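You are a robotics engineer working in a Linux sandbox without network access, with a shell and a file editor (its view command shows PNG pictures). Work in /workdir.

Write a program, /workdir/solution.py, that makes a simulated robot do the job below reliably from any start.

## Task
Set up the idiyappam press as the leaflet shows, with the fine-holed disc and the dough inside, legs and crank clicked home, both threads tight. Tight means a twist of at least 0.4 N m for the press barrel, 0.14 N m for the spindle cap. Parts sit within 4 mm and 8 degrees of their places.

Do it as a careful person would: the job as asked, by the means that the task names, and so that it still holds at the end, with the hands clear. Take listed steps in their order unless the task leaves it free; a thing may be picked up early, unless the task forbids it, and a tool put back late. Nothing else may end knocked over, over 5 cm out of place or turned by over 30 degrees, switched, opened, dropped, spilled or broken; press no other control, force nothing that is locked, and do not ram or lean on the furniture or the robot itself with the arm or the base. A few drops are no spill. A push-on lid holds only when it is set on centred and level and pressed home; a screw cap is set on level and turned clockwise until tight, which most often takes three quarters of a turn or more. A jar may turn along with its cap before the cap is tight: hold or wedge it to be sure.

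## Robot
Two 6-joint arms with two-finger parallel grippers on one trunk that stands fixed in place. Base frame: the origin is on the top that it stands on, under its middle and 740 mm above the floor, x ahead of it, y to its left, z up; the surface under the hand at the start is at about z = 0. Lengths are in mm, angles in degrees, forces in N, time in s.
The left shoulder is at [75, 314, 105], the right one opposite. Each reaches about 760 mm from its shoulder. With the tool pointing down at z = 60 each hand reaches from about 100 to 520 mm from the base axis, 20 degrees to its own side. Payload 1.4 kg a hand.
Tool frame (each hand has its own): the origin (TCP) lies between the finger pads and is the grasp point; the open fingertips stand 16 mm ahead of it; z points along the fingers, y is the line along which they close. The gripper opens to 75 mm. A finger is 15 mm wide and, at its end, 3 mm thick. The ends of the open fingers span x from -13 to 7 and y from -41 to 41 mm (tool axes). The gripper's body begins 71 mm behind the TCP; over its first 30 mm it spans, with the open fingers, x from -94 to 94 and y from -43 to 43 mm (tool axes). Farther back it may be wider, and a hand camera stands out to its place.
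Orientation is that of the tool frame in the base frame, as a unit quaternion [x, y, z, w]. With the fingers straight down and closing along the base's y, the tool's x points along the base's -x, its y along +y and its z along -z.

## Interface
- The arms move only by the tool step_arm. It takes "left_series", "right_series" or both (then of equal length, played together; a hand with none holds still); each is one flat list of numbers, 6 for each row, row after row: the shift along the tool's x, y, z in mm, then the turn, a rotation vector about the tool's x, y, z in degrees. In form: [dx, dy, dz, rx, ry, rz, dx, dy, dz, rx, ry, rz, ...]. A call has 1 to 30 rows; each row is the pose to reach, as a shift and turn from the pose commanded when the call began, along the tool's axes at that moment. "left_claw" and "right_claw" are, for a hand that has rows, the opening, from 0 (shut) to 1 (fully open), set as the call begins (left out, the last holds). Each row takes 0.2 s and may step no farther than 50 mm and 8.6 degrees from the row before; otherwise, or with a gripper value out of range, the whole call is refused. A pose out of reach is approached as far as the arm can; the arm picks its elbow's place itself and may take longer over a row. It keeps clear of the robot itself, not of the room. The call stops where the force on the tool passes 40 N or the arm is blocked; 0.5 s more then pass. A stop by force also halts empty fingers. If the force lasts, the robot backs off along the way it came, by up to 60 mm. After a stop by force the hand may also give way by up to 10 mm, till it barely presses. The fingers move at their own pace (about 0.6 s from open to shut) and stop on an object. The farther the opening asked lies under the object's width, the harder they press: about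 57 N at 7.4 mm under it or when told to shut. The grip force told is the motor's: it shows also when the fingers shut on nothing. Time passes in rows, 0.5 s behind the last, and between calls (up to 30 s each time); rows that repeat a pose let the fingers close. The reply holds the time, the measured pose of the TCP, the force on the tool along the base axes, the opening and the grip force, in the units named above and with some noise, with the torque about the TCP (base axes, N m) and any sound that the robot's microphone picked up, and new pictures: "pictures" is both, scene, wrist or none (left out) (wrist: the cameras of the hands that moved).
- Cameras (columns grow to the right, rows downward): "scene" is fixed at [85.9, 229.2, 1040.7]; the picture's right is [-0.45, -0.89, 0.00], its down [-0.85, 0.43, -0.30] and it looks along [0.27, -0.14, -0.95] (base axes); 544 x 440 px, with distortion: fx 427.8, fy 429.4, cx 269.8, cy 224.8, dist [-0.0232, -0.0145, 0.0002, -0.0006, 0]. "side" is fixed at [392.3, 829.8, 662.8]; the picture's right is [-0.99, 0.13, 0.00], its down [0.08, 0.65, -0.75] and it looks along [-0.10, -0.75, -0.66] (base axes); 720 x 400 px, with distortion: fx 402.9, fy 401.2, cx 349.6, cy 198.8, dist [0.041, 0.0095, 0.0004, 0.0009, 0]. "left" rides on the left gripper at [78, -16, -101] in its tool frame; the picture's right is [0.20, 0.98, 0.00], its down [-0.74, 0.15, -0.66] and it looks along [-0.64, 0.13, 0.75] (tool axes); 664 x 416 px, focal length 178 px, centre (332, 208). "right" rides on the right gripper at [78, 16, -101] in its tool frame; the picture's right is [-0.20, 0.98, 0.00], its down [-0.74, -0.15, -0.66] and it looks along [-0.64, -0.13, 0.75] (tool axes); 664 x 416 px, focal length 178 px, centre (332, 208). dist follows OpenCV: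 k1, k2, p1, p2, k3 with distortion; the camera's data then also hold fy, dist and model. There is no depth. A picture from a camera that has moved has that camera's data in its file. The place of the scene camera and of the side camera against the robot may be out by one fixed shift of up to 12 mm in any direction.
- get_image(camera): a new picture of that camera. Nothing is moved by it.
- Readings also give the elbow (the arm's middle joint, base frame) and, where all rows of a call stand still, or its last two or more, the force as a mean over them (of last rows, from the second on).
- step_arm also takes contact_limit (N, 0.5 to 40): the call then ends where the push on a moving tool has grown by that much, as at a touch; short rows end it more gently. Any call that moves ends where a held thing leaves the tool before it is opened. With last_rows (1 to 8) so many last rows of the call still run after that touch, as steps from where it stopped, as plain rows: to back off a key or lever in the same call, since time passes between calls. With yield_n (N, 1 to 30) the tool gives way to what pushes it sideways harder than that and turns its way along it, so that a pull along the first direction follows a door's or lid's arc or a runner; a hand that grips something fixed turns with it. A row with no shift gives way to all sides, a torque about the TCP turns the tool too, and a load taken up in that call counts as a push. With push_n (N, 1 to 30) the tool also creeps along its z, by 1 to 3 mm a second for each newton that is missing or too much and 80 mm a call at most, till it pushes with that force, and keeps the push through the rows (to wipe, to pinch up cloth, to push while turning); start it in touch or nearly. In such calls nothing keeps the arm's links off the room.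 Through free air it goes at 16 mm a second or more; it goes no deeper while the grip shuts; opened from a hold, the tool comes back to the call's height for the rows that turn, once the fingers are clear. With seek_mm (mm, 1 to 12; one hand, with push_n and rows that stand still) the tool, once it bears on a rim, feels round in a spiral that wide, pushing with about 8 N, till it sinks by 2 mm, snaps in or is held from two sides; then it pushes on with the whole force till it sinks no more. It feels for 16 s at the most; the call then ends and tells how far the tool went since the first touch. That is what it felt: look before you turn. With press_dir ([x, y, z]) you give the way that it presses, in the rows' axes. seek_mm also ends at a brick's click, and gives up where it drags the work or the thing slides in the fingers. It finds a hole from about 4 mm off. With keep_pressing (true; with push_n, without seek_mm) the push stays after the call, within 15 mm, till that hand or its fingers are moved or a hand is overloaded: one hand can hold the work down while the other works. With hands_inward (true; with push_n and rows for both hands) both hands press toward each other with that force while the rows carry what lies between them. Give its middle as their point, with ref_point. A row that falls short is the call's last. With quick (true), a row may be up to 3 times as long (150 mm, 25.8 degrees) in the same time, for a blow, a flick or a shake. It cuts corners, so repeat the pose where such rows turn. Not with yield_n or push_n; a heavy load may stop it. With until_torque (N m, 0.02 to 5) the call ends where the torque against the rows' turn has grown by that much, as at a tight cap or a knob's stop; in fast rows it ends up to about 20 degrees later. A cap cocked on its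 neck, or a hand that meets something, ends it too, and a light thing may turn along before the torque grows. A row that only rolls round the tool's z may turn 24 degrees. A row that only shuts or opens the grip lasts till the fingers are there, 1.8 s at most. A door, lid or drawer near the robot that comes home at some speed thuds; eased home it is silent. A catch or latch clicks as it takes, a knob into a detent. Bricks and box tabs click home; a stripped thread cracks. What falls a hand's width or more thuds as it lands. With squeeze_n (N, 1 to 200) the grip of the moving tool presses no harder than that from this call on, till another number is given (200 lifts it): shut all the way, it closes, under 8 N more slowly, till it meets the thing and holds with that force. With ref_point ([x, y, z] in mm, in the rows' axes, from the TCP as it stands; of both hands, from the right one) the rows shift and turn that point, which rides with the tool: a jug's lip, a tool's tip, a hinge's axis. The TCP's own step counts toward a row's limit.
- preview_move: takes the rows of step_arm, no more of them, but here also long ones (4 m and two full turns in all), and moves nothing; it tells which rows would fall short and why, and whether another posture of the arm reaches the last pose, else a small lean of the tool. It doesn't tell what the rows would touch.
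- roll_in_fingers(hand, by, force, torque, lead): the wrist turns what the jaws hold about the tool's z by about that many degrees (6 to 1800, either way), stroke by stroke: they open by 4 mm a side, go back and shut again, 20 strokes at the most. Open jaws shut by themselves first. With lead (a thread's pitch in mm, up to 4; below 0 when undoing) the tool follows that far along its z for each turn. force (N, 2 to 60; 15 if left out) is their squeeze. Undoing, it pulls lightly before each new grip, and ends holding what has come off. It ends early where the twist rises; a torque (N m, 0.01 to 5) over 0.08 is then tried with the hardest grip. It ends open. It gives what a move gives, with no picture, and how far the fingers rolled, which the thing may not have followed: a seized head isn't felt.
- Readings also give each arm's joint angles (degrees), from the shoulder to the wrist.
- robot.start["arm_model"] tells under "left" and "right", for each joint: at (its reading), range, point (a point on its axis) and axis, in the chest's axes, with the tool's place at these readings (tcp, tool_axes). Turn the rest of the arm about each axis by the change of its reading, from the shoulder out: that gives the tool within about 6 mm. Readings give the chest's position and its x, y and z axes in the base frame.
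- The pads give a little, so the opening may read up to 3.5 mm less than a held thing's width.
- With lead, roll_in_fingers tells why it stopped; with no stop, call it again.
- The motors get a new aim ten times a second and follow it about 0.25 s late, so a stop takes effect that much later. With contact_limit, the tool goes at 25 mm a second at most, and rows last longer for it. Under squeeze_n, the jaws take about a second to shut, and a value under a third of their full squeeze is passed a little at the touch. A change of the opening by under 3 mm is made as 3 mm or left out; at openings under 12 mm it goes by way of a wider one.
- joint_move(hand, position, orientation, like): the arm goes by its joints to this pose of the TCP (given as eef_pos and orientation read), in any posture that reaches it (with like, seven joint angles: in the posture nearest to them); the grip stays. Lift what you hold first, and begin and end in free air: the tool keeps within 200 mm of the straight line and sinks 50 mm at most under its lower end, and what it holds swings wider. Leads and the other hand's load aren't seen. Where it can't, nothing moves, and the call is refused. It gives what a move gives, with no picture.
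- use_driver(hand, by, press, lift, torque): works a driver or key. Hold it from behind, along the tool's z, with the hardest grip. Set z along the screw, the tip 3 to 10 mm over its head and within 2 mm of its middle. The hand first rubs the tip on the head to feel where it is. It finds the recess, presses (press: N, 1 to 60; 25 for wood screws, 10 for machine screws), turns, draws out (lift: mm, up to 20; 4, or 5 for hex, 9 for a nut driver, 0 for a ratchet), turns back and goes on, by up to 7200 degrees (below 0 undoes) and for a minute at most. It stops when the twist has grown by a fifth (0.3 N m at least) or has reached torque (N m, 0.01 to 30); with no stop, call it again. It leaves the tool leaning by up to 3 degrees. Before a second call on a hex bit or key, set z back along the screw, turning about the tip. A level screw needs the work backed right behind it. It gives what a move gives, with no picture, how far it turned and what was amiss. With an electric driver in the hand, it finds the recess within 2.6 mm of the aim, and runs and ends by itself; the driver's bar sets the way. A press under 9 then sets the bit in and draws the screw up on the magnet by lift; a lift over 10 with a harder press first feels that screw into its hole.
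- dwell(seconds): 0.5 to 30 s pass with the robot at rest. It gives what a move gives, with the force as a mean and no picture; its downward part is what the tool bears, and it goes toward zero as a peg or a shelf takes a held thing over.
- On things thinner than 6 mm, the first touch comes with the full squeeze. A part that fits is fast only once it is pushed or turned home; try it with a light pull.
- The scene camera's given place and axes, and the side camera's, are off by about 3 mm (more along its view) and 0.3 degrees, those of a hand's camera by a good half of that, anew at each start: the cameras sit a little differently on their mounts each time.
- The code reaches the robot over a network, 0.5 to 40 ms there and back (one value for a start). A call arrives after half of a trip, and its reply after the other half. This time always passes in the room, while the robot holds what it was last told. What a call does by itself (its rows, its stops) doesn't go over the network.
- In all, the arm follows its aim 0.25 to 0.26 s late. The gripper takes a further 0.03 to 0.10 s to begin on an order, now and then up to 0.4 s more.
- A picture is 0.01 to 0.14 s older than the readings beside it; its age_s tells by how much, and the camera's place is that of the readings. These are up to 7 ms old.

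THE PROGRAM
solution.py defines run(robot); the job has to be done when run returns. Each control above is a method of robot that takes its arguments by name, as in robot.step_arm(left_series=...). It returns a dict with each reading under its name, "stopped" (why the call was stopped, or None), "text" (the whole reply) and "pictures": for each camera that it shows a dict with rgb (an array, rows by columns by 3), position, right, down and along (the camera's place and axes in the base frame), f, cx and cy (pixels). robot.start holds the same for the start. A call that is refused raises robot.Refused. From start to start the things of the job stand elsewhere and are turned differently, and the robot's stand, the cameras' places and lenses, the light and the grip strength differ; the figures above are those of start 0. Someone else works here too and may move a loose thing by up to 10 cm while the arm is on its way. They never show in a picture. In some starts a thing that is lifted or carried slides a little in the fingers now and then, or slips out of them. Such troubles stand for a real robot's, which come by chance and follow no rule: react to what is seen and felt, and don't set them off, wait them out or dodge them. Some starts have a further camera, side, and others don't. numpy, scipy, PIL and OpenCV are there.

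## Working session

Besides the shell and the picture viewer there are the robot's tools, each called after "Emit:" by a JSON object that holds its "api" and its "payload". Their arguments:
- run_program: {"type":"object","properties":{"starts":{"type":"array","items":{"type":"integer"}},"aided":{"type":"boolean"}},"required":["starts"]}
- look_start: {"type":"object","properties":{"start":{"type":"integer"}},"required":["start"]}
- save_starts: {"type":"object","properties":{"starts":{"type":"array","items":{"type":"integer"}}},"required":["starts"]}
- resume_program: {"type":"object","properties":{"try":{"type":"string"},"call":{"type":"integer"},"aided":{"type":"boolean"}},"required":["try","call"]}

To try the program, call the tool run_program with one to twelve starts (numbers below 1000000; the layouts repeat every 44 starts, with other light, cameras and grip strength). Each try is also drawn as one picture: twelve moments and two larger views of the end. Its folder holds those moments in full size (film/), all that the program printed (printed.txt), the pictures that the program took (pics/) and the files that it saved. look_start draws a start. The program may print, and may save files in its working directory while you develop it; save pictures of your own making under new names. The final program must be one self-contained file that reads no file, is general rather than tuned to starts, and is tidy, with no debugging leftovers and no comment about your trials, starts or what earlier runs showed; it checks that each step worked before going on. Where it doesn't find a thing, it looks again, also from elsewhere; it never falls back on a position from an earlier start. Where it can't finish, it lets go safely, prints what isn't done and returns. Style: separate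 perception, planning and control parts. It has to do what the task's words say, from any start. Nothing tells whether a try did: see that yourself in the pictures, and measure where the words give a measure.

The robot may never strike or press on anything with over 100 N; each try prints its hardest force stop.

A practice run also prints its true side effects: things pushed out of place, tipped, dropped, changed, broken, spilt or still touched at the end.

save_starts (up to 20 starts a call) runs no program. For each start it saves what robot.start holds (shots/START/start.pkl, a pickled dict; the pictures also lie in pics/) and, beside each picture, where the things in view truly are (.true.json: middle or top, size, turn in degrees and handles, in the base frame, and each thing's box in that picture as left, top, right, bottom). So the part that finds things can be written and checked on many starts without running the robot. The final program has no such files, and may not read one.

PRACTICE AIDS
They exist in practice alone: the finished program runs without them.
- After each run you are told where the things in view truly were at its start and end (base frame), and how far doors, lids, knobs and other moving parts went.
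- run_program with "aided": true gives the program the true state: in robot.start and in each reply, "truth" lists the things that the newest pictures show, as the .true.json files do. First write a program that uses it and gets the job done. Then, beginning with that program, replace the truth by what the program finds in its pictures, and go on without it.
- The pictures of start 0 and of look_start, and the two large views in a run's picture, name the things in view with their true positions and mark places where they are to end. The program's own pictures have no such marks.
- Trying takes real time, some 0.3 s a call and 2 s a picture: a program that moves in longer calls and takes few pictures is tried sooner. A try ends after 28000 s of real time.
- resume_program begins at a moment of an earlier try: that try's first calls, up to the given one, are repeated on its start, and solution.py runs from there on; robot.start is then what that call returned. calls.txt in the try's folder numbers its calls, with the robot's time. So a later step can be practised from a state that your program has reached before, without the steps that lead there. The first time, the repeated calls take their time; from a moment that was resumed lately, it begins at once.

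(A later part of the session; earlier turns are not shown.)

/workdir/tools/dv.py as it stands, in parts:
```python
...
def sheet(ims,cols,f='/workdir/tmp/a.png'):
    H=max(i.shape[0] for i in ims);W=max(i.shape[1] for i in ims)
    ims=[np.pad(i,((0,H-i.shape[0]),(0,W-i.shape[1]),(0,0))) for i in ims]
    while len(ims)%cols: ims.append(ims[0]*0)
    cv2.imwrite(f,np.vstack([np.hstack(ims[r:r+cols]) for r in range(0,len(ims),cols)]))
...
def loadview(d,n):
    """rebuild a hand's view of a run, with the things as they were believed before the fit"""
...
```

```bash
cd /workdir; cat src/s70_control.py; cat src/s20_models.py | sed -n '150,322p'
```

```text
# ======================================================================================
# Control
# ======================================================================================

class Stopped(Setback):
    """A move was refused, or ended before its last row."""


class Arm:
    """One arm: the aim given to its motors, their readings, and the true pose of its tool."""

    OPENING = 75.0
    STIFFNESS = np.radians([80.0, 80.0, 80.0, 10.0, 10.0, 10.0])    # N m for each degree of lag
    FRICTION = np.array([0.24, 0.31, 0.43, 0.34, 0.3, 0.25])        # degrees of lag lost to friction
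    LOADED = np.array([0.0, 0.05, 0.0, 0.0, 0.0, 0.0])              # and more for each N m borne
    ELBOW_STEP = 4.0                                                # degrees in a row, at the most
    STRETCHED = -40.0                                               # elbow angle that settles slowly

    def __init__(self, body, name):
        self.body, self.name = body, name
        self.sign = 1 if name == "right" else -1
        self.kinematics = Kinematics((60, -300 * self.sign, 105))
        start = body.robot.start
        self.read(start)
        self.aim = self.joints.copy()
        self.rig = Rig(inverse(self.kinematics.tool(self.joints)) @ camera_pose(start["pictures"][name]),
                       self.kinematics)
        self.held, self.grip = None, None      # the part in the fingers, and its pose in the tool's frame
        self.taken = None                      # that pose as it was at first
        self.how, self.source = None, None     # its handling, and the pose that it was taken from
        self.adrift = True                     # whether the robot's aim may differ from the one kept here
        self.shut, self.squeeze = False, 200.0
        self.trim = np.zeros(6)                # joint errors that the last picture showed
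        self.learnt = np.zeros((2, 6))         # further lag met in each way of each joint

    @property
    def load(self):
        return HANDLING[self.held.kind].mass if self.held else 0.0

    def read(self, reply):
        """Takes in a reply; the joint angles are sharpened by the reading of the tool's pose."""
        def value(key):
            return np.array(reply[f"{self.name}_{key}"], float)

        angles = value("joint angles")[[0, 1, 3, 4, 5, 6]] - (0, 0, 90, 0, 90, 0)
        angles *= (self.sign, 1, 1, 1, self.sign, self.sign)
        tool = self.kinematics.tool(angles)
        miss = np.r_[value("eef_pos") - tool[:3, 3],
                     rotvec(Rotation.from_quat(value("orientation")).as_matrix() @ tool[:3, :3].T)]
        weight = np.repeat([0.4, 0.8], 3)
        rows = self.kinematics.jacobian(angles, tool[:3, 3]) * weight[:, None]
        self.joints = angles + np.linalg.solve(rows.T @ rows + np.eye(6), rows.T @ (miss * weight))
        self.gap = float(value("finger_gap"))
        self.force, self.torque = value("contact_force"), value("torque")

    def drag(self):
        """The way in which each motor pulls its link, from -1 to 1."""
        return np.tanh((self.aim - self.joints - self.lead(self.joints)) / 0.1)

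    def links(self):
        """Joint angles as the links stand, before the rig's constant errors."""
        return self.joints + self.rig.bend(self.joints, self.drag(), self.load)

    @property
    def tool(self):
        return self.rig.chain(self.links() + self.trim)[2]

    def foot_height(self):
        """How high the foot of the held part is."""
        return (self.tool @ self.grip)[2, 3]

    def motors(self, tool):
        """Motor angles that bring the tool to a true pose."""
        q = self.kinematics.joints(inverse(self.rig.foot()) @ tool) - self.rig.errors[:6] - self.trim
        return q - self.rig.bend(q, 0.0, self.load)

    def rows(self, aims):
        back = inverse(self.kinematics.tool(self.aim))
        steps = [back @ self.kinematics.tool(q) for q in aims]
        return [float(x) for step in steps for x in (*step[:3, 3], *rotvec(step))]

    def play(self, aims, gap=None, **options):
        """Sends the motors through a list of aims."""
        if gap is not None:
            self.shut = gap == 0
            options[f"{self.name}_claw"] = float(np.clip(gap / self.OPENING, 0, 1))
        aims = np.clip(aims, self.kinematics.LOW + 0.5, self.kinematics.HIGH - 0.5)
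        for first in range(0, len(aims), 30):
            part = aims[first:first + 30]
            options[f"{self.name}_series"] = self.rows(part)
            reply = self.body.call("step_arm", **options)
            self.aim = part[-1]
            if "left the tool" in (reply["stopped"] or ""):
                self.held = None
            if reply["stopped"] or "out of reach" in reply["text"]:
                self.aim, self.adrift = self.joints.copy(), True
                raise Stopped(reply["stopped"] or "a pose was out of reach")

    def set_fingers(self, gap, squeeze=200.0):
        options = {"squeeze_n": squeeze} if squeeze != self.squeeze else {}
        self.squeeze = squeeze
        self.play([self.aim] * (9 if squeeze < 60 else 5), gap, **options)

    def anchor(self):
        """In free air, makes the robot's aim and the one kept here the same."""
        tool = self.kinematics.tool(self.aim)
        self.body.call("joint_move", hand=self.name, position=tool[:3, 3].tolist(),
                       orientation=Rotation.from_matrix(tool[:3, :3]).as_quat().tolist())
        self.adrift = False

    def between(self, start, end, speed):
        """Aims from one to another, straight in the joints, no farther apart than speed (mm)."""
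        tools = [self.kinematics.tool(start + (end - start) * share) for share in np.linspace(0, 1, 9)]
        steps = [inverse(a) @ b for a, b in zip(tools, tools[1:])]
        count = 8 * max(max(norm(step[:3, 3]) / speed, norm(rotvec(step)) / min(speed / 4, 7.5))
                        for step in steps)
        count = int(np.ceil(max(count, abs(end - start)[2] / self.ELBOW_STEP, 1)))
        return [start + (end - start) * (i + 1) / count for i in range(count)]

    def follow(self, corners, speed=35.0, rest=1, **options):
        """Moves through a list of motor angles."""
        aims = [self.aim]
        for corner in corners:
            aims += self.between(aims[-1], corner, speed)
        self.play(aims[1:] + aims[-1:] * rest, **options)

    def lead(self, q, point=(0, 0, 0), force=(0, 0, 0), torque=(0, 0, 0)):
        """By how much the aim must lead the motors to bear the load and to exert a wrench."""
        points, axes, tool = self.rig.chain(q)
        weight = self.kinematics.gravity(q, self.load) - self.kinematics.gravity(q)
        push = np.cross(axes, apply(tool, point) - points) @ force / 1000
        return (push + axes @ torque - weight) / self.STIFFNESS

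    def aim_for(self, tool, *wrench):
        q = self.motors(within_reach(self, tool))
        return q + self.lead(q, *wrench)

    def go(self, tools, speed=35.0, **options):
        """Moves through a list of true poses."""
        self.follow([self.aim_for(tool) for tool in tools], speed, **options)

    def approach(self, tool, point=TIP, speed=10.0, **options):
        """A short move to a true pose that allows for friction; a point of the tool is exact.

        The wrist joints jerk when they start, so small errors of theirs are left to the arm.
        """
        change = self.motors(within_reach(self, tool, point)) - self.motors(self.tool)
        spot = apply(self.kinematics.tool(self.joints), point)
        jacobian = self.kinematics.jacobian(self.joints, spot)[:3]
        left = change[3:] * (abs(change[3:]) < 0.6)
        change += np.r_[np.linalg.solve(jacobian[:, :3], jacobian[:, 3:] @ left), -left]
        moving = np.r_[norm(jacobian.T[:3]) * abs(change[:3]) > 0.3, change[3:] != 0]
        way = np.sign(change)
        goal = self.joints + change + self.rig.PLAY * (way - self.drag())
        side = (way > 0).astype(int), np.arange(6)
        friction = self.FRICTION + self.LOADED * abs(self.kinematics.gravity(goal, self.load))
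        aim = goal + self.lead(goal) + way * friction + self.learnt[side]
        self.follow([np.where(moving, aim, self.aim)], speed, **options)
        if abs(goal - self.joints)[moving].max(initial=0) < 1.0:
            self.learnt[side] = (self.learnt[side] + 0.3 * moving * (goal - self.joints)).clip(-0.5, 0.5)

    def settle(self, tool, point=TIP, slack=2.0):
        """Approaches a pose till a point of the tool is there or a little lower; gives its miss."""
        for _ in range(6):
            self.approach(tool, point)
            miss = apply(self.tool, point) - apply(tool, point)
            if norm(miss[:2]) < slack and -3.5 < miss[2] < 1.5:
                break
        return miss

    def press(self, tools, force, speed=12.0, **options):
        """Moves through true poses with a lead that presses down at the tip."""
        self.follow([self.aim_for(tool, TIP, -force * UP) for tool in tools], speed, **options)

    def rise(self, height):
        lifts = np.linspace(0, height, 2 + int(height / 15))[1:]
        self.go([shifted(self.tool, lift * UP) for lift in lifts], 15.0)

    def grips(self, width):
        return abs(self.gap - width) <= min(5.0, 0.8 * width)

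    def check_grip(self, kind, width):
        if not self.grips(width):
            raise Setback(f"the fingers do not hold the {kind}")

    def hold(self, part, how):
        """Notes how a part sits between the fingers that have shut on it, and lined it up."""
        if not part.shape.period and not part.fallen:
            part.pose = part.pose @ upright((0, 0, 0), heading_of(self.tool) - yaw_of(part.pose))
        grip = inverse(self.tool) @ part.pose
        if not how.offset:
            centre, axis = apply(grip, how.height * UP), grip[:3, 2]
            grip = turn_about(centre, np.degrees(np.cross(axis, axis * (1, 0, 1)))) @ grip
            grip[1, 3] -= centre[1]
        self.held, self.how, self.grip, self.taken, self.source = part, how, grip, grip, part.pose

    def let_go(self, gap, ease_off=True):
        """Opens the fingers; if they come up against something, they are drawn up out of it first."""
        if ease_off:
            self.press([self.tool], 0.0)
        self.held = None
        self.set_fingers(gap, self.squeeze)
        if self.gap < min(gap, self.OPENING) - 5:
            self.set_fingers(max(self.gap - 3, 0), self.squeeze)
            self.rise(8)
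            self.set_fingers(gap, self.squeeze)

    def view(self):
        """A new picture of the hand's camera; fitting it goes on to correct the arm's trim."""
        if self.joints[2] < self.STRETCHED:
            self.play([self.aim] * 4)
        view = View(self.body.picture(self.name), self.rig, self.links(), gripper_hulls(self.gap, grown=2))
        view.jitter = self.trim = self.trim.copy()
        view.update()
        return view


class TwistGauge:
    """Tells from an arm's torque readings (N m) how hard a thread resists."""

    def __init__(self, limit):
        self.limit, self.twist, self.passes = limit, 0.0, 0
        self.free = [0.12]                     # readings while the thread ran freely: the joints' friction

    def read(self, torque):
        self.twist = torque - np.median(self.free)
        self.passes += 3 if self.twist > 1.2 * self.limit else self.twist > self.limit
        if not self.binding:
            self.free.append(torque)

    @property
    def binding(self):
        return self.twist > 0.13

    @property
    def tight(self):
        """Whether the twist has passed its limit three times, or once by far."""
        return self.passes >= 3


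class Body:
    """The robot: both arms, the scene camera and the microphone."""

    def __init__(self, robot):
        self.robot, self.heard = robot, ""
        self.arms = [Arm(self, name) for name in ("left", "right")]
        self.scene_rig = Rig(camera_pose(robot.start["pictures"]["scene"]))

    def call(self, control, **arguments):
        try:
            reply = getattr(self.robot, control)(**arguments)
        except self.robot.Refused as refusal:
            raise Stopped(f"the robot refused a move: {refusal}") from None
        for arm in self.arms:
            arm.read(reply)
        self.heard += str(reply.get("heard") or "")
        return reply

    def picture(self, camera):
        return self.robot.get_image(camera=camera)["pictures"][camera]

    def scene(self):
        return View(self.picture("scene"), self.scene_rig)
        return points[seen], tangents[seen], source[seen]

    def core(self):
        """The part of the shape that is round about the axis of its first round solid."""
        round_ones = [s for s in self.solids if len(s.corners) == 1 and s.frame[2, 2] == 1]
        axis = round_ones[0].corners[0]
        return Shape([solid for solid in round_ones if norm(solid.corners[0] - axis) < 1],
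                     [hole for hole in self.holes if norm(hole[:2] - axis[:2]) < 1]), axis


def box_corners(half_x, half_y):
    return [(half_x, half_y), (-half_x, half_y), (-half_x, -half_y), (half_x, -half_y)]


SHAPES = {
    "tray": Shape([Prism(14.8, 1.8, 10.7, "dark", box_corners(135, 120))], period=180),
    "leaflet": Shape([Prism(1, 0, 2, "pale", box_corners(147.5, 209), edges="top crease",
                            frame=pose((69, 0, 131.5), rot([0, -62, 0])))], period=360),
    "leg stand": Shape([Prism(2, 0, 20, corners=box_corners(24, 10))]),
    "disc stand": Shape([Prism(16, 0, 14)]),
    "board": Shape([Prism(81.8, 0.8, 20, "yellow")],
                   [(x, y, 20, 5.2) for x, y, _ in LEG_SPOTS], period=120),
    "leg": Shape([Prism(5, 0, 13.4, edges=""), Prism(9.1, 13.4, 23.5, "black", edges="sides foot"),
                  Prism(6.95, 23.5, 82.7, edges="sides top crease"),
                  Prism(2.4, 82.7, 93.8, foot_radius=4.8, edges="top")]),
    "lying leg": Shape([Prism(4, 0, 13.4, "pale", edges="sides"),
                        Prism(9.1, 13.4, 23.5, "black", edges="top foot sides crease"),
                        Prism(6.95, 23.5, 82.7, "pale", edges="sides"),
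                        Prism(2.4, 82.7, 93.8, foot_radius=4.8, edges="top")]),
    "dish": Shape([Prism(49.3, 0, 18.8, "pale", foot_radius=44.5, edges="top crease", bore=48.5)],
                  [(0, 0, 18.9, 47.5)]),
    "bracket": Shape([Prism(12, 0, 4.5, "yellow", LEG_SPOTS, edges="top crease"),
                      Prism(29, 4.5, 21, "yellow", edges="top crease sides", bore=26)],
                     [(x, y, 4.5, 4.8) for x, y, _ in LEG_SPOTS] + [(0, 0, 21, 26)], period=120),
    "disc": Shape([Prism(23.85, 0, 4, "yellow", edges="top crease")]),
    "barrel": Shape([Prism(24, 0, 78.7, "yellow", edges="top sides", bore=20.7),
                     Prism(7.3, 32, 65.5, "dark", frame=pose((0, 0, 52), rot([0, 90, 0])),
                           edges="top sides")], [(0, 0, 79.2, 20.7)], period=360),
    "dough": Shape([Prism(19.1, 3.5, 51, "pale")]),
    "squeezed dough": Shape([Prism(15.5, 3.5, 51, "pale", [(3.6, 0), (-3.6, 0)])]),
    "piston": Shape([Prism(20, 0, 8.5, "yellow", edges="top crease"),
                     Prism(6.3, 8.5, 23.2, "yellow", edges="top sides")]),
    "cap": Shape([Prism(29, 0, 14, "yellow", edges="top crease"),
                  Prism(10.6, 16, 24, "yellow", edges="foot sides"), Prism(5, 24, 54, edges="sides"),
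                  Prism(8, 54, 57.5, edges="top foot"), Prism(4.2, 57.5, 69, edges="top sides")]),
    "crank": Shape([Prism(9.15, 12, 36, "red", [(56, 0)], edges="top sides"),
                    Prism(10.5, 0, 16, "pale", edges="top crease sides"),
                    Prism(5.5, 0, 3, None, [(10, 0), (56, 0)], edges="top")], period=360),
}


@dataclass(eq=False)
class Thing:
    kind: str
    pose: np.ndarray

    @property
    def shape(self):
        return SHAPES["lying leg" if self.kind == "leg" and self.fallen else self.kind]

    @property
    def place(self):
        return self.pose[:3, 3].copy()

    @property
    def fallen(self):
        return lean_of(self.pose) > 45

    def hulls(self):
        if self.kind == "tray":
            return []
        return [(solid.hull, self.pose) for solid in self.shape.solids]

    def skin(self):
        if self.kind == "tray":
            solid = self.shape.solids[0]
            core, normal = solid.outline(6.0)
            return apply(self.pose, core + normal * (solid.radius - 3) + solid.z1 * UP)
        return apply(self.pose, np.vstack([solid.skin for solid in self.shape.solids]))

    def overlaps(self, other):
        """Whether the two would take up the same room."""
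        return any((hull.distance(apply(inverse(frame), b.skin())) < 1).mean() > 0.15
                   for a, b in ((self, other), (other, self)) for hull, frame in a.hulls())


@dataclass(frozen=True)
class Handling:
    """How a part is gripped, and the heights of its foot over the table as it goes in."""

    height: float              # of the tool's tip over the foot
    width: float               # between the shut fingers
    opening: float             # of the fingers as they come
    parting: float             # of the fingers as they leave
    mass: float                # kg
    entry: float               # where it first meets the press
    inside: float              # below which it is safe to let it go
    let_go: float              # where the fingers part
    home: float                # where it ends
    push: int = 0              # the most that it is pushed with
    squeeze: float = 200.0
    offset: float = 0.0        # of the grip from the axis
    flare: float = 0.0         # of the wall that is gripped


HANDLING = {
    "leg": Handling(68, 13, 40, 36, 0.10, 20, 15, 7, 7, push=20),
    "dish": Handling(14, 2.5, 25, 14, 0.06, 101, 32, 20, 20, push=3, offset=48, flare=9),
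    "bracket": Handling(16, 57.3, 75, 75, 0.40, 101, 96, 90, 90, push=8),
    "disc": Handling(5, 45.6, 62, 58, 0.05, 113, 119, 114.5, 95),
    "barrel": Handling(72, 47, 68, 68, 0.30, 111, 108, 105, 99, push=12),
    "dough": Handling(46, 31.5, 55, 48, 0.07, 179, 160, 149, 99, squeeze=4),
    "piston": Handling(19, 12, 30, 20, 0.13, 179, 174, 164, 153, push=6),
    "cap": Handling(11.5, 57.3, 75, 75, 0.20, 179, 178, 175, 169, push=8),
    "crank": Handling(13, 20.5, 42, 40, 0.06, 239, 234, 227, 227, push=27),
}
CLICKING = ("leg", "crank")
UNGUIDED = {"dish": 4.0, "disc": 1.6}      # parts that nothing centres, and how far off they may be let go

Thread = collections.namedtuple("Thread", "twist push")    # N m to be felt; N that hold the press still
THREADS = {"barrel": Thread(0.46, 18.0), "cap": Thread(0.25, 8.0)}
PITCH = 2.0


@dataclass(frozen=True)
class Fall:
    """How a part lies when it has fallen over, and how it is gripped to be stood up."""

    lean: float                # of its axis from upright
    rights_itself: float       # the lean at which it may be let go
    heights: tuple             # of grips along its axis; the first serves to stand it up
    grip: dict                 # what else differs from its usual handling
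    rolls: tuple = (0,)        # about its axis, at which it rests
    props: tuple = (0,)        # further leans, with one end propped up on something


FALLS = {
    "leg": Fall(92, 0, (68, 50, 34), dict(opening=30, parting=34), props=(0, 12, -12)),
    "barrel": Fall(90, 6, (72, 32, 14), dict(opening=64), (75, -75)),
    "dough": Fall(90, 10, (34, 20), dict(opening=52, parting=55)),
    "piston": Fall(133, 57, (4,), dict(width=39, opening=54, parting=62)),
    "cap": Fall(114, 30, (9,), dict(opening=72)),
    "crank": Fall(90, 12, (26,), dict(width=18, opening=34, offset=56), (90, -90)),
}


def resting(kind, yaw, lean, roll):
    """The pose of a leaning part that has its middle over the origin and rests at height zero."""
    turn = Rotation.from_euler("ZYZ", (yaw, lean, roll), degrees=True).as_matrix()
    corners = np.vstack([solid.hull.corners for solid in SHAPES[kind].solids]) @ turn.T
    return pose(-np.r_[(corners.min(0) + corners.max(0))[:2] / 2, corners[:, 2].min()], turn)


def finger_hull(side, grown):
    """A shut finger in the tool frame, on the +y or the -y side."""
    corners = [(7, 16.5, 3), (-8, 16.5, 3), (11, -57, 30), (-62, -35, 20), (-92, -57, 30)]
    return Hull([(x, side * y, z) for x, z, thick in corners for y in (0, thick)], grown)


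FINGERS = {(side, grown): finger_hull(side, grown) for side in (1, -1) for grown in (0, 2)}
PALM = [Hull([(x, y, z) for x in (-94, 11) for y in (-48, 48) for z in (-57, -88)], grown=2.0),
        Hull([polar(31, a, z) - (44, 0, 0) for a in range(0, 360, 30) for z in (-88, -215)])]
CAMERA_STALKS = {side: Hull([(-20, y, z) for y in (-20, 20) for z in (-98, -120)]
                            + [(x, side * y, z) for x, z in ((85, -90), (104, -109), (85, -128))
                               for y in (2, 32)]) for side in (1, -1)}
TIP = np.array([-1.0, 0.0, 10.0])          # the point of the tool that is set on a part's axis
TIP_DEPTH = 8.0                            # how far the fingers reach below it


def gripper_hulls(gap, grown=0):
    """The fingers and the palm in the tool frame."""
    return ([(FINGERS[side, grown], pose((0, side * gap / 2, 0))) for side in (1, -1)]
            + [(hull, np.eye(4)) for hull in PALM])
```

```bash
cd /workdir; export OMP_NUM_THREADS=1; python tools/build.py >/dev/null; cat tools/dv.py | head -70; cat src/s40_search.py | sed -n '100,180p'
```

```text
"""dev helpers on top of core"""
import sys,pickle,json,glob,time
sys.path.insert(0,'/workdir/dev');sys.path.insert(0,'/workdir/tools')
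from core import *
np.set_printoptions(precision=2,suppress=True,linewidth=200)
NAMES={'round press board':'board','noodle dish':'dish','three-cornered bracket':'bracket','rice dough roll':'dough','brass piston':'piston','press leg':'leg','press barrel':'barrel','spindle cap':'cap','press crank':'crank','dark tray':'tray','fine-holed disc':'disc','slotted disc':'disc','star-holed disc':'disc'}
def from_truth(T):
    out=[]
    for t in T:
        if t['name'] not in NAMES: continue
        k=NAMES[t['name']];P=upright([*t['centre'][:2],t['foot_top_z'][0]],t['yaw'])
        P=P@pose([{'barrel':-21.5,'crank':-27}.get(k,0),-15.5*(k=='bracket'),0])
        th=Thing(k,P);th.name=t['name'];out.append(th)
    return out
def virtual(view,X,half=60,s=6,things=(),others=(),gamma=.7,up=UP):
    c=view.eye;X=np.array(X,float);z=X-c;D=norm(z);z=z/D
    x=np.cross(z,up);x/=norm(x);y=np.cross(z,x)
    n=int(half*s);g=(np.arange(2*n)-n)/s;u,v=np.meshgrid(g,g)
    im=sample(view.image,view.project(X+u[...,None]*x+v[...,None]*y),cv2.INTER_CUBIC)[:,:,::-1]
    im=np.ascontiguousarray((255*(im.clip(0,255)/255)**gamma).astype(np.uint8))
    for th in things:
        p,_=view.contour(th,[*things,*others],2000);w=apply(th.pose,p)-c
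        for a in np.c_[w@x,w@y]/(w@z)[:,None]*D*s+n: cv2.circle(im,(int(round(a[0])),int(round(a[1]))),1 if s>3 else 0,(255,0,255),-1)
    return im
def overlay(view,things,s=1):
    im=cv2.resize(np.ascontiguousarray((255*(view.image[:,:,::-1].clip(0,255)/255)**.7).astype(np.uint8)),None,fx=s,fy=s)
    for th in things:
        p,_=view.contour(th,things,2000)
        for a in (view.project(apply(th.pose,p))+.5)*s-.5: cv2.circle(im,(int(round(a[0])),int(round(a[1]))),0,(255,0,255),-1)
    return im
def sheet(ims,cols,f='/workdir/tmp/a.png'):
    H=max(i.shape[0] for i in ims);W=max(i.shape[1] for i in ims)
    ims=[np.pad(i,((0,H-i.shape[0]),(0,W-i.shape[1]),(0,0))) for i in ims]
    while len(ims)%cols: ims.append(ims[0]*0)
    cv2.imwrite(f,np.vstack([np.hstack(ims[r:r+cols]) for r in range(0,len(ims),cols)]))
def label(im,t): cv2.putText(im,str(t),(4,14),0,.45,(0,0,255));return im
KIN={'left':Kinematics([60,300,105]),'right':Kinematics([60,-300,105])}
def oldviews(run,lenses,tags=None):
    import kin
    log,pics=pickle.load(open(run+'/log.pkl','rb'));V=[]
    for p in pics:
        h=p['cam']
        if h not in KIN or (tags and p['tag'] not in tags): continue
        st=p['state'];K=KIN[h];T=pose(st[h+'_eef_pos'],Rotation.from_quat(st[h+'_orientation']).as_matrix())
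        if h not in lenses: lenses[h]=Rig(inverse(T)@camera_pose(p),K)
        L=lenses[h];q=(K.joints(T)+kin.canon(h,st[h+'_joint angles']))/2
        drag=np.tanh((kin.ik(h,*p['cmd'][h])-q)/.15)
        v=View(p,L,q+L.bend(q,drag));v.own_hulls=gripper_hulls(np.eye(4),st[h+'_finger_gap']);v.h=h;v.tag=p['tag'];V.append(v)
    return V
def survey(s,run='020'):
    D=pickle.load(open(f'/workdir/runs/{run}_start{s}/survey.pkl','rb'));V=[];T=[];rigs={}
    for d in D:
        if d['h']=='scene': v=View(d['pic'],Rig(camera_pose(d['pic'])))
        else:
            if d['h'] not in rigs: rigs[d['h']]=Rig(d['rig'].mount,KIN[d['h']])
            v=View(d['pic'],rigs[d['h']],d['links'],gripper_hulls(d['gap'],2))
        v.h=d['h'];v.gap=d.get('gap');V.append(v)
        for t in d['truth']:
            if not any(o['name']==t['name'] and o['centre']==t['centre'] for o in T): T.append(t)
    return V,rigs,from_truth(T)
def loadview(d,n):
    """rebuild a hand's view of a run, with the things as they were believed before the fit"""
    s=pickle.load(open(f'/workdir/runs/{d}/views/{n}.pkl','rb'))
    num=lambda x:int(x.split('/')[-1].split('_')[0].split('.')[0])
    P=sorted([x for h in('left','right') for x in glob.glob(f"/workdir/runs/{d}/pics/*_{h}.png")],key=num);N=sorted(map(num,glob.glob(f'/workdir/runs/{d}/views/*')))
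    f=P[N.index(n)-len(N)]
    pic=dict(rgb=cv2.imread(f)[:,:,::-1],f=s['f'][0],fy=s['f'][1],cx=s['c'][0]+.5,cy=s['c'][1]+.5,dist=s['dist'])
    rig=Rig(s['mount'],KIN[s['arm']]);rig.errors[:]=s['errors'];rig.table_tints=s['tints']
    v=View(pic,rig,s['links'],gripper_hulls(s['gap'],2));v.jitter=s['trim'].copy();v.update()
    T=[Thing(k,p.copy()) for k,p in s['things']];B=Bench.__new__(Bench)
    fall, found = FALLS[kind], []
    stances = [resting(kind, yaw, fall.lean + prop, roll)
               for yaw, prop, roll in itertools.product(range(0, 360, 12), fall.props, fall.rolls)]
    measure = functools.partial(likeness, views, Thing(kind, stances[0]).shape, 2)
    for spot in scan(measure, stances, vacant(places, others), count):
        thing = Thing(kind, spot)
        fit(views, [thing], [on_table(thing, 6, 8)], (5, 3, 2), others=others)
        found.append((match(views, thing, others), thing))
    return found


def dropped(views, kind, places, others, count):
    """Things of a kind that may have landed at some places in any way, also aslant on an edge."""
    found = lying(views, kind, places, others, count + 2) if kind in FALLS else []
    found += standing(views, kind, places, others, count)
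    for quality, level in found[:]:
        thing = Thing(kind, level.pose)
        freedom = Freedom([thing], (5, 5, 5, 10, 10, 6), pose(thing.skin().mean(0)))
        fit(views, [thing], [freedom], (8, 5, 3, 2), others=others)
        aslant = match(views, thing, others)
        if aslant > quality + 0.1 and norm(rotvec(thing.pose @ inverse(level.pose))) > 3:
            found.append((aslant, thing))
    faint = 0.14 * (kind == "leg")         # a lying leg mirrors what it lies on
    return [(quality + faint * thing.fallen, thing) for quality, thing in found]


def best_first(found):
    return sorted(found, key=lambda entry: -entry[0])


def fit_tray(views, tray, others=()):
    """Fits a tray as it lies and, as it is nearly square, crosswise in each corner; gives the match."""
    def trial(turn):
        tray.pose = tray.pose @ turn
        fit(views, [tray], [on_table(tray, 10, 5)], (5, 3, 2), others=others)
        return match(views, tray, others)

    crosswise = [upright((x, y, 0), 90) for x, y in box_corners(15, 15)]
    return best_fit(views, [tray], trial, [np.eye(4), *crosswise])


def find_leaflet(views, places, turns, others=()):
    """The leaflet, whose x runs from the middle of its foot to the wall, and how well it matches."""
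    measure, found = functools.partial(likeness, views, SHAPES["leaflet"], 2), []
    for spot in scan(measure, [upright((0, 0, 0), turn) for turn in turns], places, 3):
        leaflet = Thing("leaflet", spot)
        fit(views, [leaflet], [on_table(leaflet, 8, 2)], (4, 3, 2), others=others)
        found.append((match(views, leaflet, others), leaflet))
    return best_first(found)[0]


def find_trays(views, frame):
    """The two trays on either side of a frame, in the order of its y."""
    places, trays = grid(((-120, -450), (120, 450)), 10.0, frame), []
    for _ in range(2):
        spots = scan(functools.partial(rim_contrast, views), yaws(180, 4), places, 2)
        trays.append(max((Thing("tray", spot) for spot in spots), key=lambda tray: fit_tray(views, tray)))
        places = places[norm(places - trays[-1].place) > 260]
    return sorted(trays, key=lambda tray: tray.place @ frame[:3, 1])


def all_brass(view, disc, others):
    """Whether brass shows all over a disc's face; past one that sits aslant, the dish shows."""
    face = apply(disc.pose, [polar(radius, angle, 4) for radius in (3, 8, 13, 17)
                             for angle in range(0, 360, 20)])
    brass = sample(view.map("yellow"), view.project(face))[view.visible(face, set(others) - {disc})]
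    return len(brass) > 0 and brass.mean() > 0.9 * 255


def coarseness(views, disc, others):
    """How dark the darkest hole in a disc's face is beside the brass: fine holes hardly show."""
    spots = np.mgrid[-26:26, -26:26, 4:5].reshape(3, -1).T
    face, points = norm(spots[:, :2]) < 17, apply(disc.pose, spots)
    brush, depths = cv2.getStructuringElement(cv2.MORPH_ELLIPSE, (17, 17)), []
    for view in sorted(views, key=lambda view: norm(view.eye - disc.place) ** 2 / view.eye[2]):
        if len(depths) < 3 and view.visible(points[face], set(others) - {disc}).all():
            light = sample(view.image, view.project(points))[:, :2].mean(1)
            light = cv2.GaussianBlur(light.reshape(52, 52), (0, 0), 1.0)
            brass = cv2.morphologyEx(light, cv2.MORPH_CLOSE, brush)
            depths.append(1 - (light / (brass + 1)).ravel()[face].min())
    return np.mean(depths) if depths else 1.0
```

```bash
cd /workdir; export OMP_NUM_THREADS=1; sed -n '70,100p' tools/dv.py; sed -n '1,75p' src/s40_search.py; cat > tmp/p1.py <<'E'
import sys;sys.path.insert(0,'tmp')
from jb import *
ims=[]
for d,n in (('053_start770',129),('053_start770',136),('053_start731',121)):
    r=loadview(d,n);v=r[0]
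    im=np.ascontiguousarray((255*(v.image[:,:,::-1].clip(0,255)/255)**.7).astype(np.uint8))
    ims.append(cv2.resize(im[90:330,230:450],None,fx=2,fy=2,interpolation=cv2.INTER_CUBIC))
sheet(ims,3)
E
python tmp/p1.py
```

```text
    T=[Thing(k,p.copy()) for k,p in s['things']];B=Bench.__new__(Bench)
    B.trays=[t for t in T if t.kind=='tray'];B.press=[t for t,p in zip(T,s['press']) if p];B.loose=[t for t in T if t not in B.trays+B.press];B.spares=[]
    v.bench=B;v.held=None;v.truth=s['truth'];v.gap=s['gap'];v.n=n
    if s['held']: v.held=T[s['held'][0]];v.grip=s['held'][1].copy();v.held.pose=v.tool@v.grip
    return v
def crop(v,X,half=70,s=4,things=(),others=(),gamma=.7):
    c=v.project(np.array(X,float)).round().astype(int);g=(np.arange(2*half*s)+.5)/s-half-.5
    px=np.stack(np.meshgrid(g+c[0],g+c[1]),-1)
    im=np.ascontiguousarray((255*(sample(v.image,px,cv2.INTER_CUBIC)[:,:,::-1].clip(0,255)/255)**gamma).astype(np.uint8))
    for th in things:
        p,_=v.contour(th,[*things,*others],2000)
        for a in (v.project(apply(th.pose,p))-c+half+.5)*s-.5: cv2.circle(im,(int(round(a[0])),int(round(a[1]))),1,(255,0,255),-1)
    return im
def true_place(t):
    k=NAMES[t['name']];P=upright([*t['centre'][:2],t['foot_top_z'][0]],t['yaw'])
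    return (P@pose([{'barrel':-21.5,'crank':-27}.get(k,0),-15.5*(k=='bracket'),0]))[:3,3]
def true_of(v,th):
    c=[t for t in v.truth if NAMES.get(t['name'])==th.kind]
    return min(c,key=lambda t:norm(true_place(t)-th.place)) if c else None
def numbers(d): return sorted(int(x.split('/')[-1][:-4]) for x in glob.glob(f'/workdir/runs/{d}/views/*'))
# ======================================================================================
# Perception: searching the table for things
# ======================================================================================

def grid(area, step, frame=np.eye(4)):
    """Places on the table between two corners, which are given in a frame."""
    (x0, y0), (x1, y1) = area
    return apply(frame, np.mgrid[x0:x1:step, y0:y1:step, 0:1].reshape(3, -1).T)


def likeness(views, shape, slack, stance, places):
    """A quick measure of how well a shape shows when shifted to each of some places near together."""
    turn, places = stance[:3, :3], places + stance[:3, 3]
    frame = pose(places.mean(0), turn)
    sums, counts = np.zeros((2, 2, len(places)))
    for view in views:
        if not view.inside(view.project(frame[:3, 3]), -60):
            continue
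        points, tangents, source = view.outline(shape, frame)
        if not len(points):
            continue
        keep = thinned(source, 48 // len(set(source)))
        points, tangents = points[keep] @ turn.T, tangents[keep] @ turn.T
        normals = view.normals(points + frame[:3, 3], tangents)[1]
        directions = np.rint(bearing(normals.T) / 180 * View.DIRECTIONS).astype(int) % View.DIRECTIONS
        probes = [(0, view.edge_maps(slack), directions, points)]
        probes += [(1, view.map(solid.colour)[None], 0, solid.surface(8) @ turn.T)
                   for solid in shape.solids if solid.colour]
        for cue, maps, channels, offsets in probes:
            values, seen = view.look_up(maps, channels, places[:, None] + offsets)
            sums[cue] += values.mean(1)
            counts[cue] += seen.mean(1)
    edges, colours = sums / (counts + 0.3)
    return edges * (0.3 + 0.7 * colours)


def rim_contrast(views, stance, places):
    """A quick measure of how well a tray's rim parts dark from light at each of some places."""
    tray = SHAPES["tray"].solids[0]
    core, normal = tray.outline(20.0)
    rims = [apply(stance, core + normal * (tray.radius + out) + 6 * UP) for out in (-7, 7)]
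    total = 0.0
    for view in views:
        (inner, _), (outer, seen) = (view.look_up(view.map("dark")[None], 0, places[:, None] + rim)
                                     for rim in rims)
        total += (inner * (1 - outer) * seen).mean(1)
    return total


def scan(measure, stances, places, count):
    """The poses that are best by a measure, no two of them at the same spot."""
    if not len(places):
        return []
    cells = np.unique((places[:, :2] - places[0, :2]) // 110 @ (1, 100), return_inverse=True)[1]
    scores = np.zeros((len(stances), len(places)))
    for (i, stance), cell in itertools.product(enumerate(stances), range(cells.max() + 1)):
        scores[i, cells == cell] = measure(stance, places[cells == cell])
    poses = []
    for _ in range(count):
        i, j = np.unravel_index(scores.argmax(), scores.shape)
        poses.append(shifted(stances[i], places[j]))
        scores[:, norm(places - places[j]) < 15] = 0
    return poses


def yaws(period, step):
    return [upright((0, 0, 0), yaw) for yaw in np.arange(0, period or 1, step)]


def vacant(places, things):
    """The places on which none of the things stands."""
    hulls = [item for thing in things for item in thing.hulls()]
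    for (hull, frame), rise in itertools.product(hulls, (6, 12)):
        places = places[hull.distance(apply(inverse(frame), places + rise * UP)) > 3]
    return placesTraceback (most recent call last):
  File "/workdir/tmp/p1.py", line 5, in <module>
    r=loadview(d,n);v=r[0]
                      ~^^^
TypeError: 'View' object is not subscriptable
```

View /workdir/tmp/a.png

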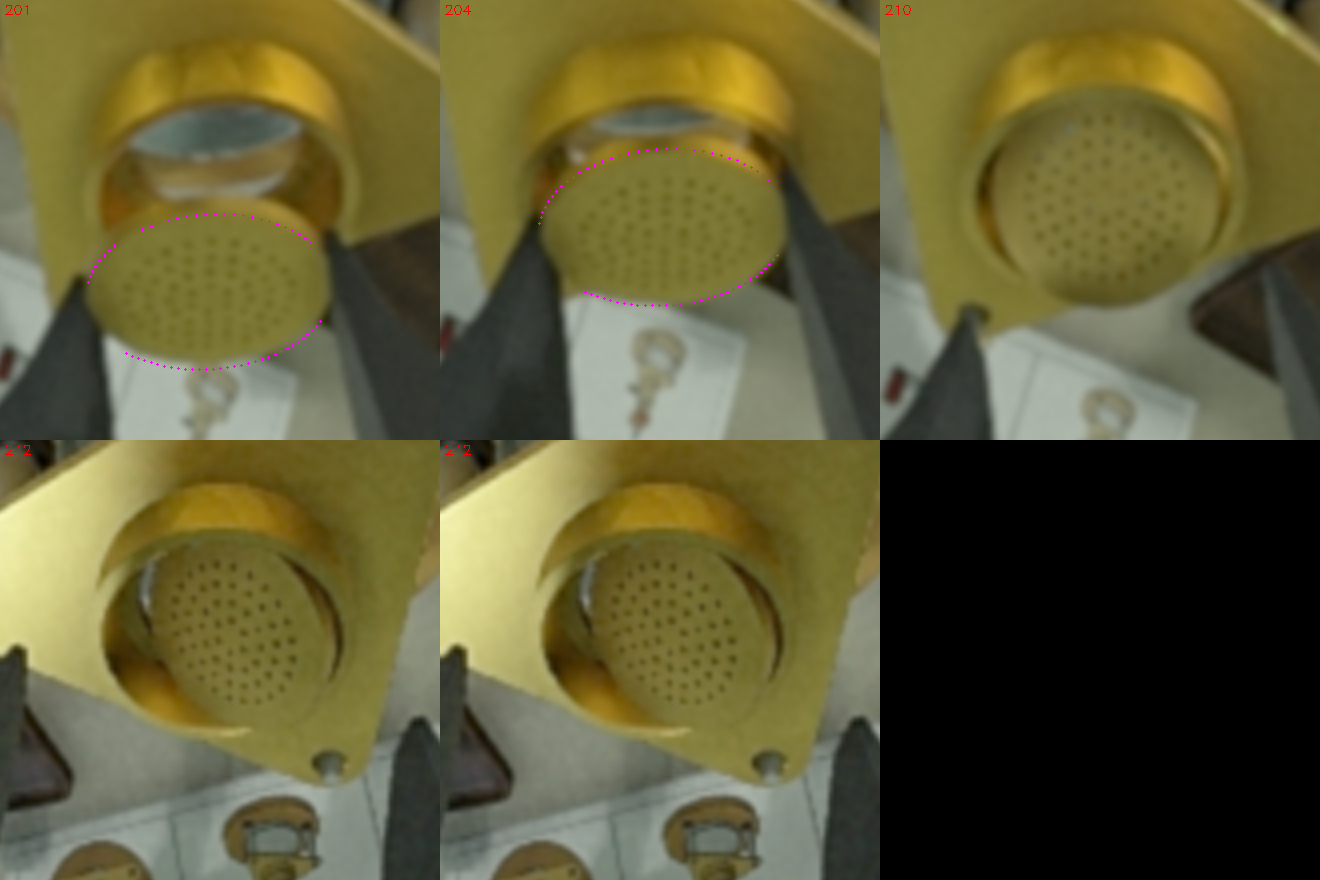

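```bash
cd /workdir; export OMP_NUM_THREADS=1; sed -i 's/r=loadview(d,n);v=r\[0\]/v=loadview(d,n)/' tmp/p1.py; python tmp/p1.py; grep -n "def sight_held" -A48 src/s50_bench.py src/s40_search.py src/s30_vision.py | cut -d- -f2- | cut -c1-130
```

```text
src/s50_bench.py:305:def sight_held(view, kind, grip, doubt):
306-    """Fits a part in the fingers as it was taken, and as it may have slid or swung since.
307-
308-    A slide must show the more clearly the longer it is, and by a margin unless the grip is in doubt.
309-    Gives the match and the part's pose in the tool's frame.
310-    """
311-    part = Thing("squeezed dough" if kind == "dough" else kind, grip)
312-    frame = upright(apply(view.tool, TIP), heading_of(view.tool))
313-    by_wall = np.array([0.8, 0.4, 0.5, 2.6, 1.5, 1.0]) * bool(HANDLING[kind].offset)
314-
315-    def refit(sink, swing, spread, reach):
316-        part.pose = frame @ pose(-sink * UP, rot([0, swing, 0])) @ inverse(frame) @ view.tool @ grip
317-        fit([view], [part], [Freedom([part], spread + by_wall, frame)], (reach, 2, 1.5))
318-        return match([view], part), inverse(view.tool) @ part.pose
319-
320-    def merit(entry):
321-        return entry[0] - 0.008 * norm(apply(entry[1] @ inverse(grip), TIP) - TIP)
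322-
323-    steady = refit(0, 0, (0.6, 0.3, 0.5, 0.4, 1, 0.5), 2.5)
324-    sinks = (1, 4, 7, *range(11, 28 if kind == "leg" else 12, 4))
325-    slid = max((refit(sink, swing, (1.2, 0.3, 1.5, 0.4, 2, 2.5), 4)
326-                for sink in sinks for swing in (0, -5, 5, -11, 11)), key=merit)
327-    quality, fitted = slid if merit(slid) > steady[0] + (0.0 if doubt else 0.03) else steady
328-    if kind == "disc":                         # its lean hardly shows, and does not matter
329-        fitted[:3, :3] = grip[:3, :3]
330-    return quality, fitted
```

View /workdir/tmp/a.png

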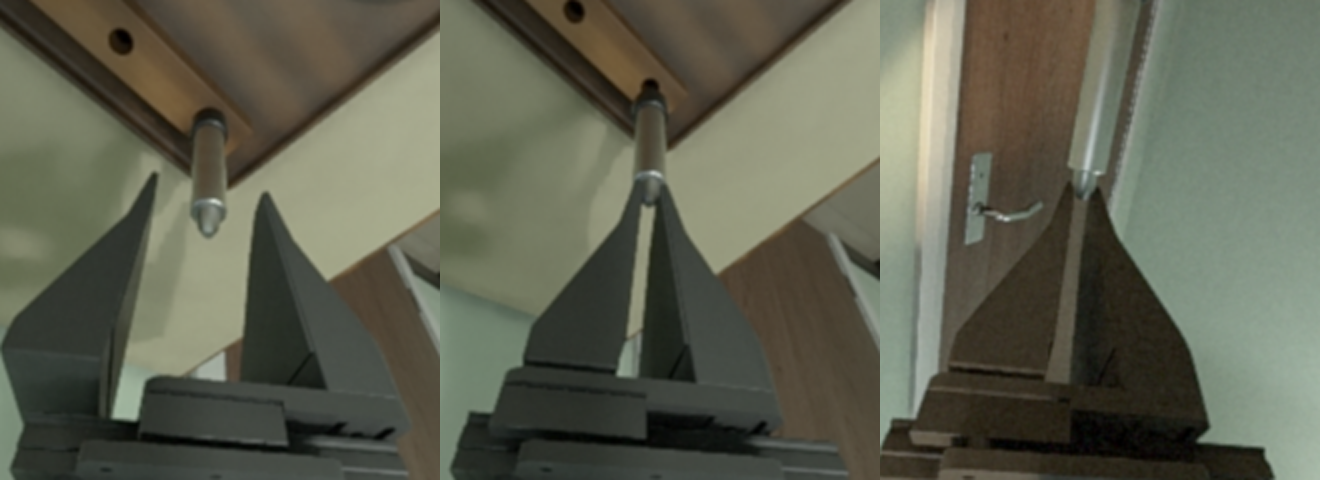

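```bash
cd /workdir; for f in $(grep -l -E "do not hold|left the tool|does not show" runs/0[345]*/out.txt); do grep -B1 -E "SETBACK.*(do not hold|left the tool|does not show)" $f | head -2 | cut -c1-95 | tr '\n' '|' | sed "s#^#$(dirname $f | cut -d/ -f2) #"; echo; done | cut -c1-220; ls -d runs/0[345]* | wc -l; echo; grep -E "travel.*gap (7|8|9|10)\.[0-9]$" runs/0[345]*/out.txt | cut -c1-120 | head -20; cat dev/drop.py
```

```text
030_start142  235  > ['stopped in row 4 (right hand): the held thing left the tool; the commanded pose is no| 235  !!! SETBACK stopped in row 4 (right hand): the held thing left the tool; the commanded po|
030_start144  342  sight_held 0.12 [ 0.4  0.8 -0.1] [ 0.3 -0.1  0. ] 0.23 [-3.6 12.3 -1.1] [11.7  3.4 -0.1]| 342  !!! SETBACK the leg does not show in the fingers|
030_start184  527  sight_fitted 0.14 cap@[360.4  63.6 175.4] err[-2.6 -3.4  0.4] yaw-0.0 tilt 2.1/0 off [-1.| 527  !!! SETBACK the cap does not show in its place|
030_start52  553  sight_fitted 0.36 piston@[360.4  73.9 153.7] err[-3.6  7.9  0.7] yaw-0.0 tilt 1.4/0 off [| 553  !!! SETBACK the piston does not show in its place|
030_start97  195  > ['stopped in row 5 (right hand): the held thing left the tool; the commanded pose is no| 195  !!! SETBACK stopped in row 5 (right hand): the held thing left the tool; the commanded po|
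032_start142  288  fingers 0 -> 49.6| 289  !!! SETBACK the fingers do not hold the disc|
032_start176  282  fingers 0 -> 49.2| 283  !!! SETBACK the fingers do not hold the disc|
032_start181  524  > ['stopped in row 5 (right hand): the held thing left the tool; the commanded pose is no| 524  !!! SETBACK stopped in row 5 (right hand): the held thing left the tool; the commanded po|
032_start187  734  > ['stopped in row 6 (left hand): the held thing left the tool; the commanded pose is now| 734  !!! SETBACK stopped in row 6 (left hand): the held thing left the tool; the commanded pos|
033_start233   58  fingers 0 -> 13.2|  59  !!! SETBACK the fingers do not hold the leg|
033_start238  201  sight_fitted 0.37 disc@[360.  161.4  95.3] err[ 6.  -1.6  5.3] yaw-0.0 tilt 0.9/32 off [-| 201  !!! SETBACK the disc does not show in its place|
034_start272  118  sight_held 0.25 [-0.9  0.5 -0.2] [ 0.3  0.5 -0. ] 0.3 [ 1.6 -1.4 -6.8] [-0.1 -0.5 -0.2]| 118  !!! SETBACK the leg does not show in the fingers|
035_start265  173  > ['stopped in row 4 (left hand): the held thing left the tool; the commanded pose is now| 173  !!! SETBACK stopped in row 4 (left hand): the held thing left the tool; the commanded pos|
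035_start266  440  > ['stopped in row 6 (left hand): the held thing left the tool; the commanded pose is now| 440  !!! SETBACK stopped in row 6 (left hand): the held thing left the tool; the commanded pos|
036_start322  109  > ['stopped in row 6 (left hand): the held thing left the tool; the commanded pose is now| 109  !!! SETBACK stopped in row 6 (left hand): the held thing left the tool; the commanded pos|
036_start324  140  > ['stopped in row 5 (left hand): the held thing left the tool; the commanded pose is now| 140  !!! SETBACK stopped in row 5 (left hand): the held thing left the tool; the commanded pos|
036_start326  442  sight_fitted 0.15 dough@[366.5 160.6  98.7] err[ 20.5  -4.4 -27.3] yaw-0.0 tilt 1.2/3 off| 442  !!! SETBACK the dough does not show in its place|
037_start311  514  sight_fitted 0.38 piston@[344.8 -34.6 153.2] err[1.8 4.4 0.2] yaw0.0 tilt 0.8/0 off [0.6 | 514  !!! SETBACK the piston does not show in its place|
037_start313  498  > ['stopped in row 6 (right hand): the held thing left the tool; the commanded pose is no| 498  !!! SETBACK stopped in row 6 (right hand): the held thing left the tool; the commanded po|
037_start323  188  > ['stopped in row 6 (left hand): the held thing left the tool; the commanded pose is now| 188  !!! SETBACK stopped in row 6 (left hand): the held thing left the tool; the commanded pos|
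039_start319  172  > ['heard: thud', 'stopped in row 30 (left hand): the held thing left the tool; the comma| 172  !!! SETBACK stopped in row 30 (left hand): the held thing left the tool; the commanded po|
040_start22  184  > ['stopped in row 6 (left hand): the held thing left the tool; the commanded pose is now| 184  !!! SETBACK stopped in row 6 (left hand): the held thing left the tool; the commanded pos|
040_start23  181  > ['stopped in row 5 (right hand): the held thing left the tool; the commanded pose is no| 181  !!! SETBACK stopped in row 5 (right hand): the held thing left the tool; the commanded po|
040_start24  113  > ['stopped in row 6 (left hand): the held thing left the tool; the commanded pose is now| 113  !!! SETBACK stopped in row 6 (left hand): the held thing left the tool; the commanded pos|
041_start29  424  > ['stopped in row 6 (left hand): the held thing left the tool; the commanded pose is now| 424  !!! SETBACK stopped in row 6 (left hand): the held thing left the tool; the commanded pos|
043_start71  266  > ['stopped in row 5 (left hand): the held thing left the tool; the commanded pose is now| 266  !!! SETBACK stopped in row 5 (left hand): the held thing left the tool; the commanded pos|
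045_start34   59  > ['stopped in row 5 (left hand): the held thing left the tool; the commanded pose is now|  59  !!! SETBACK stopped in row 5 (left hand): the held thing left the tool; the commanded pos|
046_start159  298  > ['stopped in row 6 (left hand): the held thing left the tool; the commanded pose is now| 298  !!! SETBACK stopped in row 6 (left hand): the held thing left the tool; the commanded pos|
046_start22  681  > ['stopped in row 5 (left hand): the held thing left the tool; the commanded pose is now| 681  !!! SETBACK stopped in row 5 (left hand): the held thing left the tool; the commanded pos|
046_start34  210  sight_fitted 0.28 disc@[363.9  72.5  95.6] err[-0.1  1.5 11.6] yaw0.0 tilt 0.5/35 off [ 0| 210  !!! SETBACK the disc does not show in its place|
047_start34   61  > ['stopped in row 15 (left hand): the held thing left the tool; the commanded pose is no|  61  !!! SETBACK stopped in row 15 (left hand): the held thing left the tool; the commanded po|
050_start555  118  > ['stopped in row 5 (left hand): the held thing left the tool; the commanded pose is now| 118  !!! SETBACK stopped in row 5 (left hand): the held thing left the tool; the commanded pos|
051_start643  180  fingers 0 -> 2.9| 181  !!! SETBACK the fingers do not hold the dish|
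052_start713  224  > ['stopped in row 6 (right hand): the held thing left the tool; the commanded pose is no| 224  !!! SETBACK stopped in row 6 (right hand): the held thing left the tool; the commanded po|
053_start731  116  fingers 0 -> 13.2| 117  !!! SETBACK the fingers do not hold the leg|
053_start770  132  fingers 0 -> 13.0| 133  !!! SETBACK the fingers do not hold the leg|
147

runs/053_start731/out.txt: 119  travel left [751.5 503.4 119.1] 16 67 gap 7.0
runs/053_start770/out.txt: 135  travel left [418.9 456.3 121. ] 23 4 gap 7.1
# ---------------- practice only: drops parts on purpose to exercise the recovery ----------------
_set_in=Job.set_in
def set_in(j,arm,heading):
    if not hasattr(D,'drops'):
        D.rng=np.random.default_rng(int(abs(j.bench.board.place[1])*1000)%100000)
        D.drops=set(D.rng.choice(DROP_KINDS,DROP_COUNT,replace=False))
    kind=arm.held.kind
    if kind in D.drops:
        D.drops.remove(kind);how=HANDLING[kind]
        tool=j.aim_in(arm,heading,how.entry+ABOVE_ENTRY)
        corners=route(arm,j.space(arm),hand_hulls(arm.gap)+Thing(kind,arm.grip).hulls(),arm.aim,arm.aim_for(tool))
        aims=[arm.aim]
        for c in corners: aims+=arm.between(aims[-1],c,28)
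        k=0 if D.rng.random()<DROP_EARLY else int(D.rng.uniform(.1,.85)*len(aims))
        if k: arm.play(aims[1:k+1])
        at=(arm.tool@arm.grip)[:3,3];say('DROP',kind,at);print('DROP',D.n,kind,at)
        arm.held=None
        arm.play((aims[k+1:k+4] if k else [])+[aims[min(k+3,len(aims)-1)] if k else arm.aim]*4,min(arm.gap+12,75))
        raise Stopped('dropped on purpose')
    return _set_in(j,arm,heading)
Job.set_in=set_in
DROP_KINDS=['leg','leg','dish','bracket','disc','barrel','dough','piston','cap','crank'];DROP_COUNT=2;DROP_EARLY=.3
```

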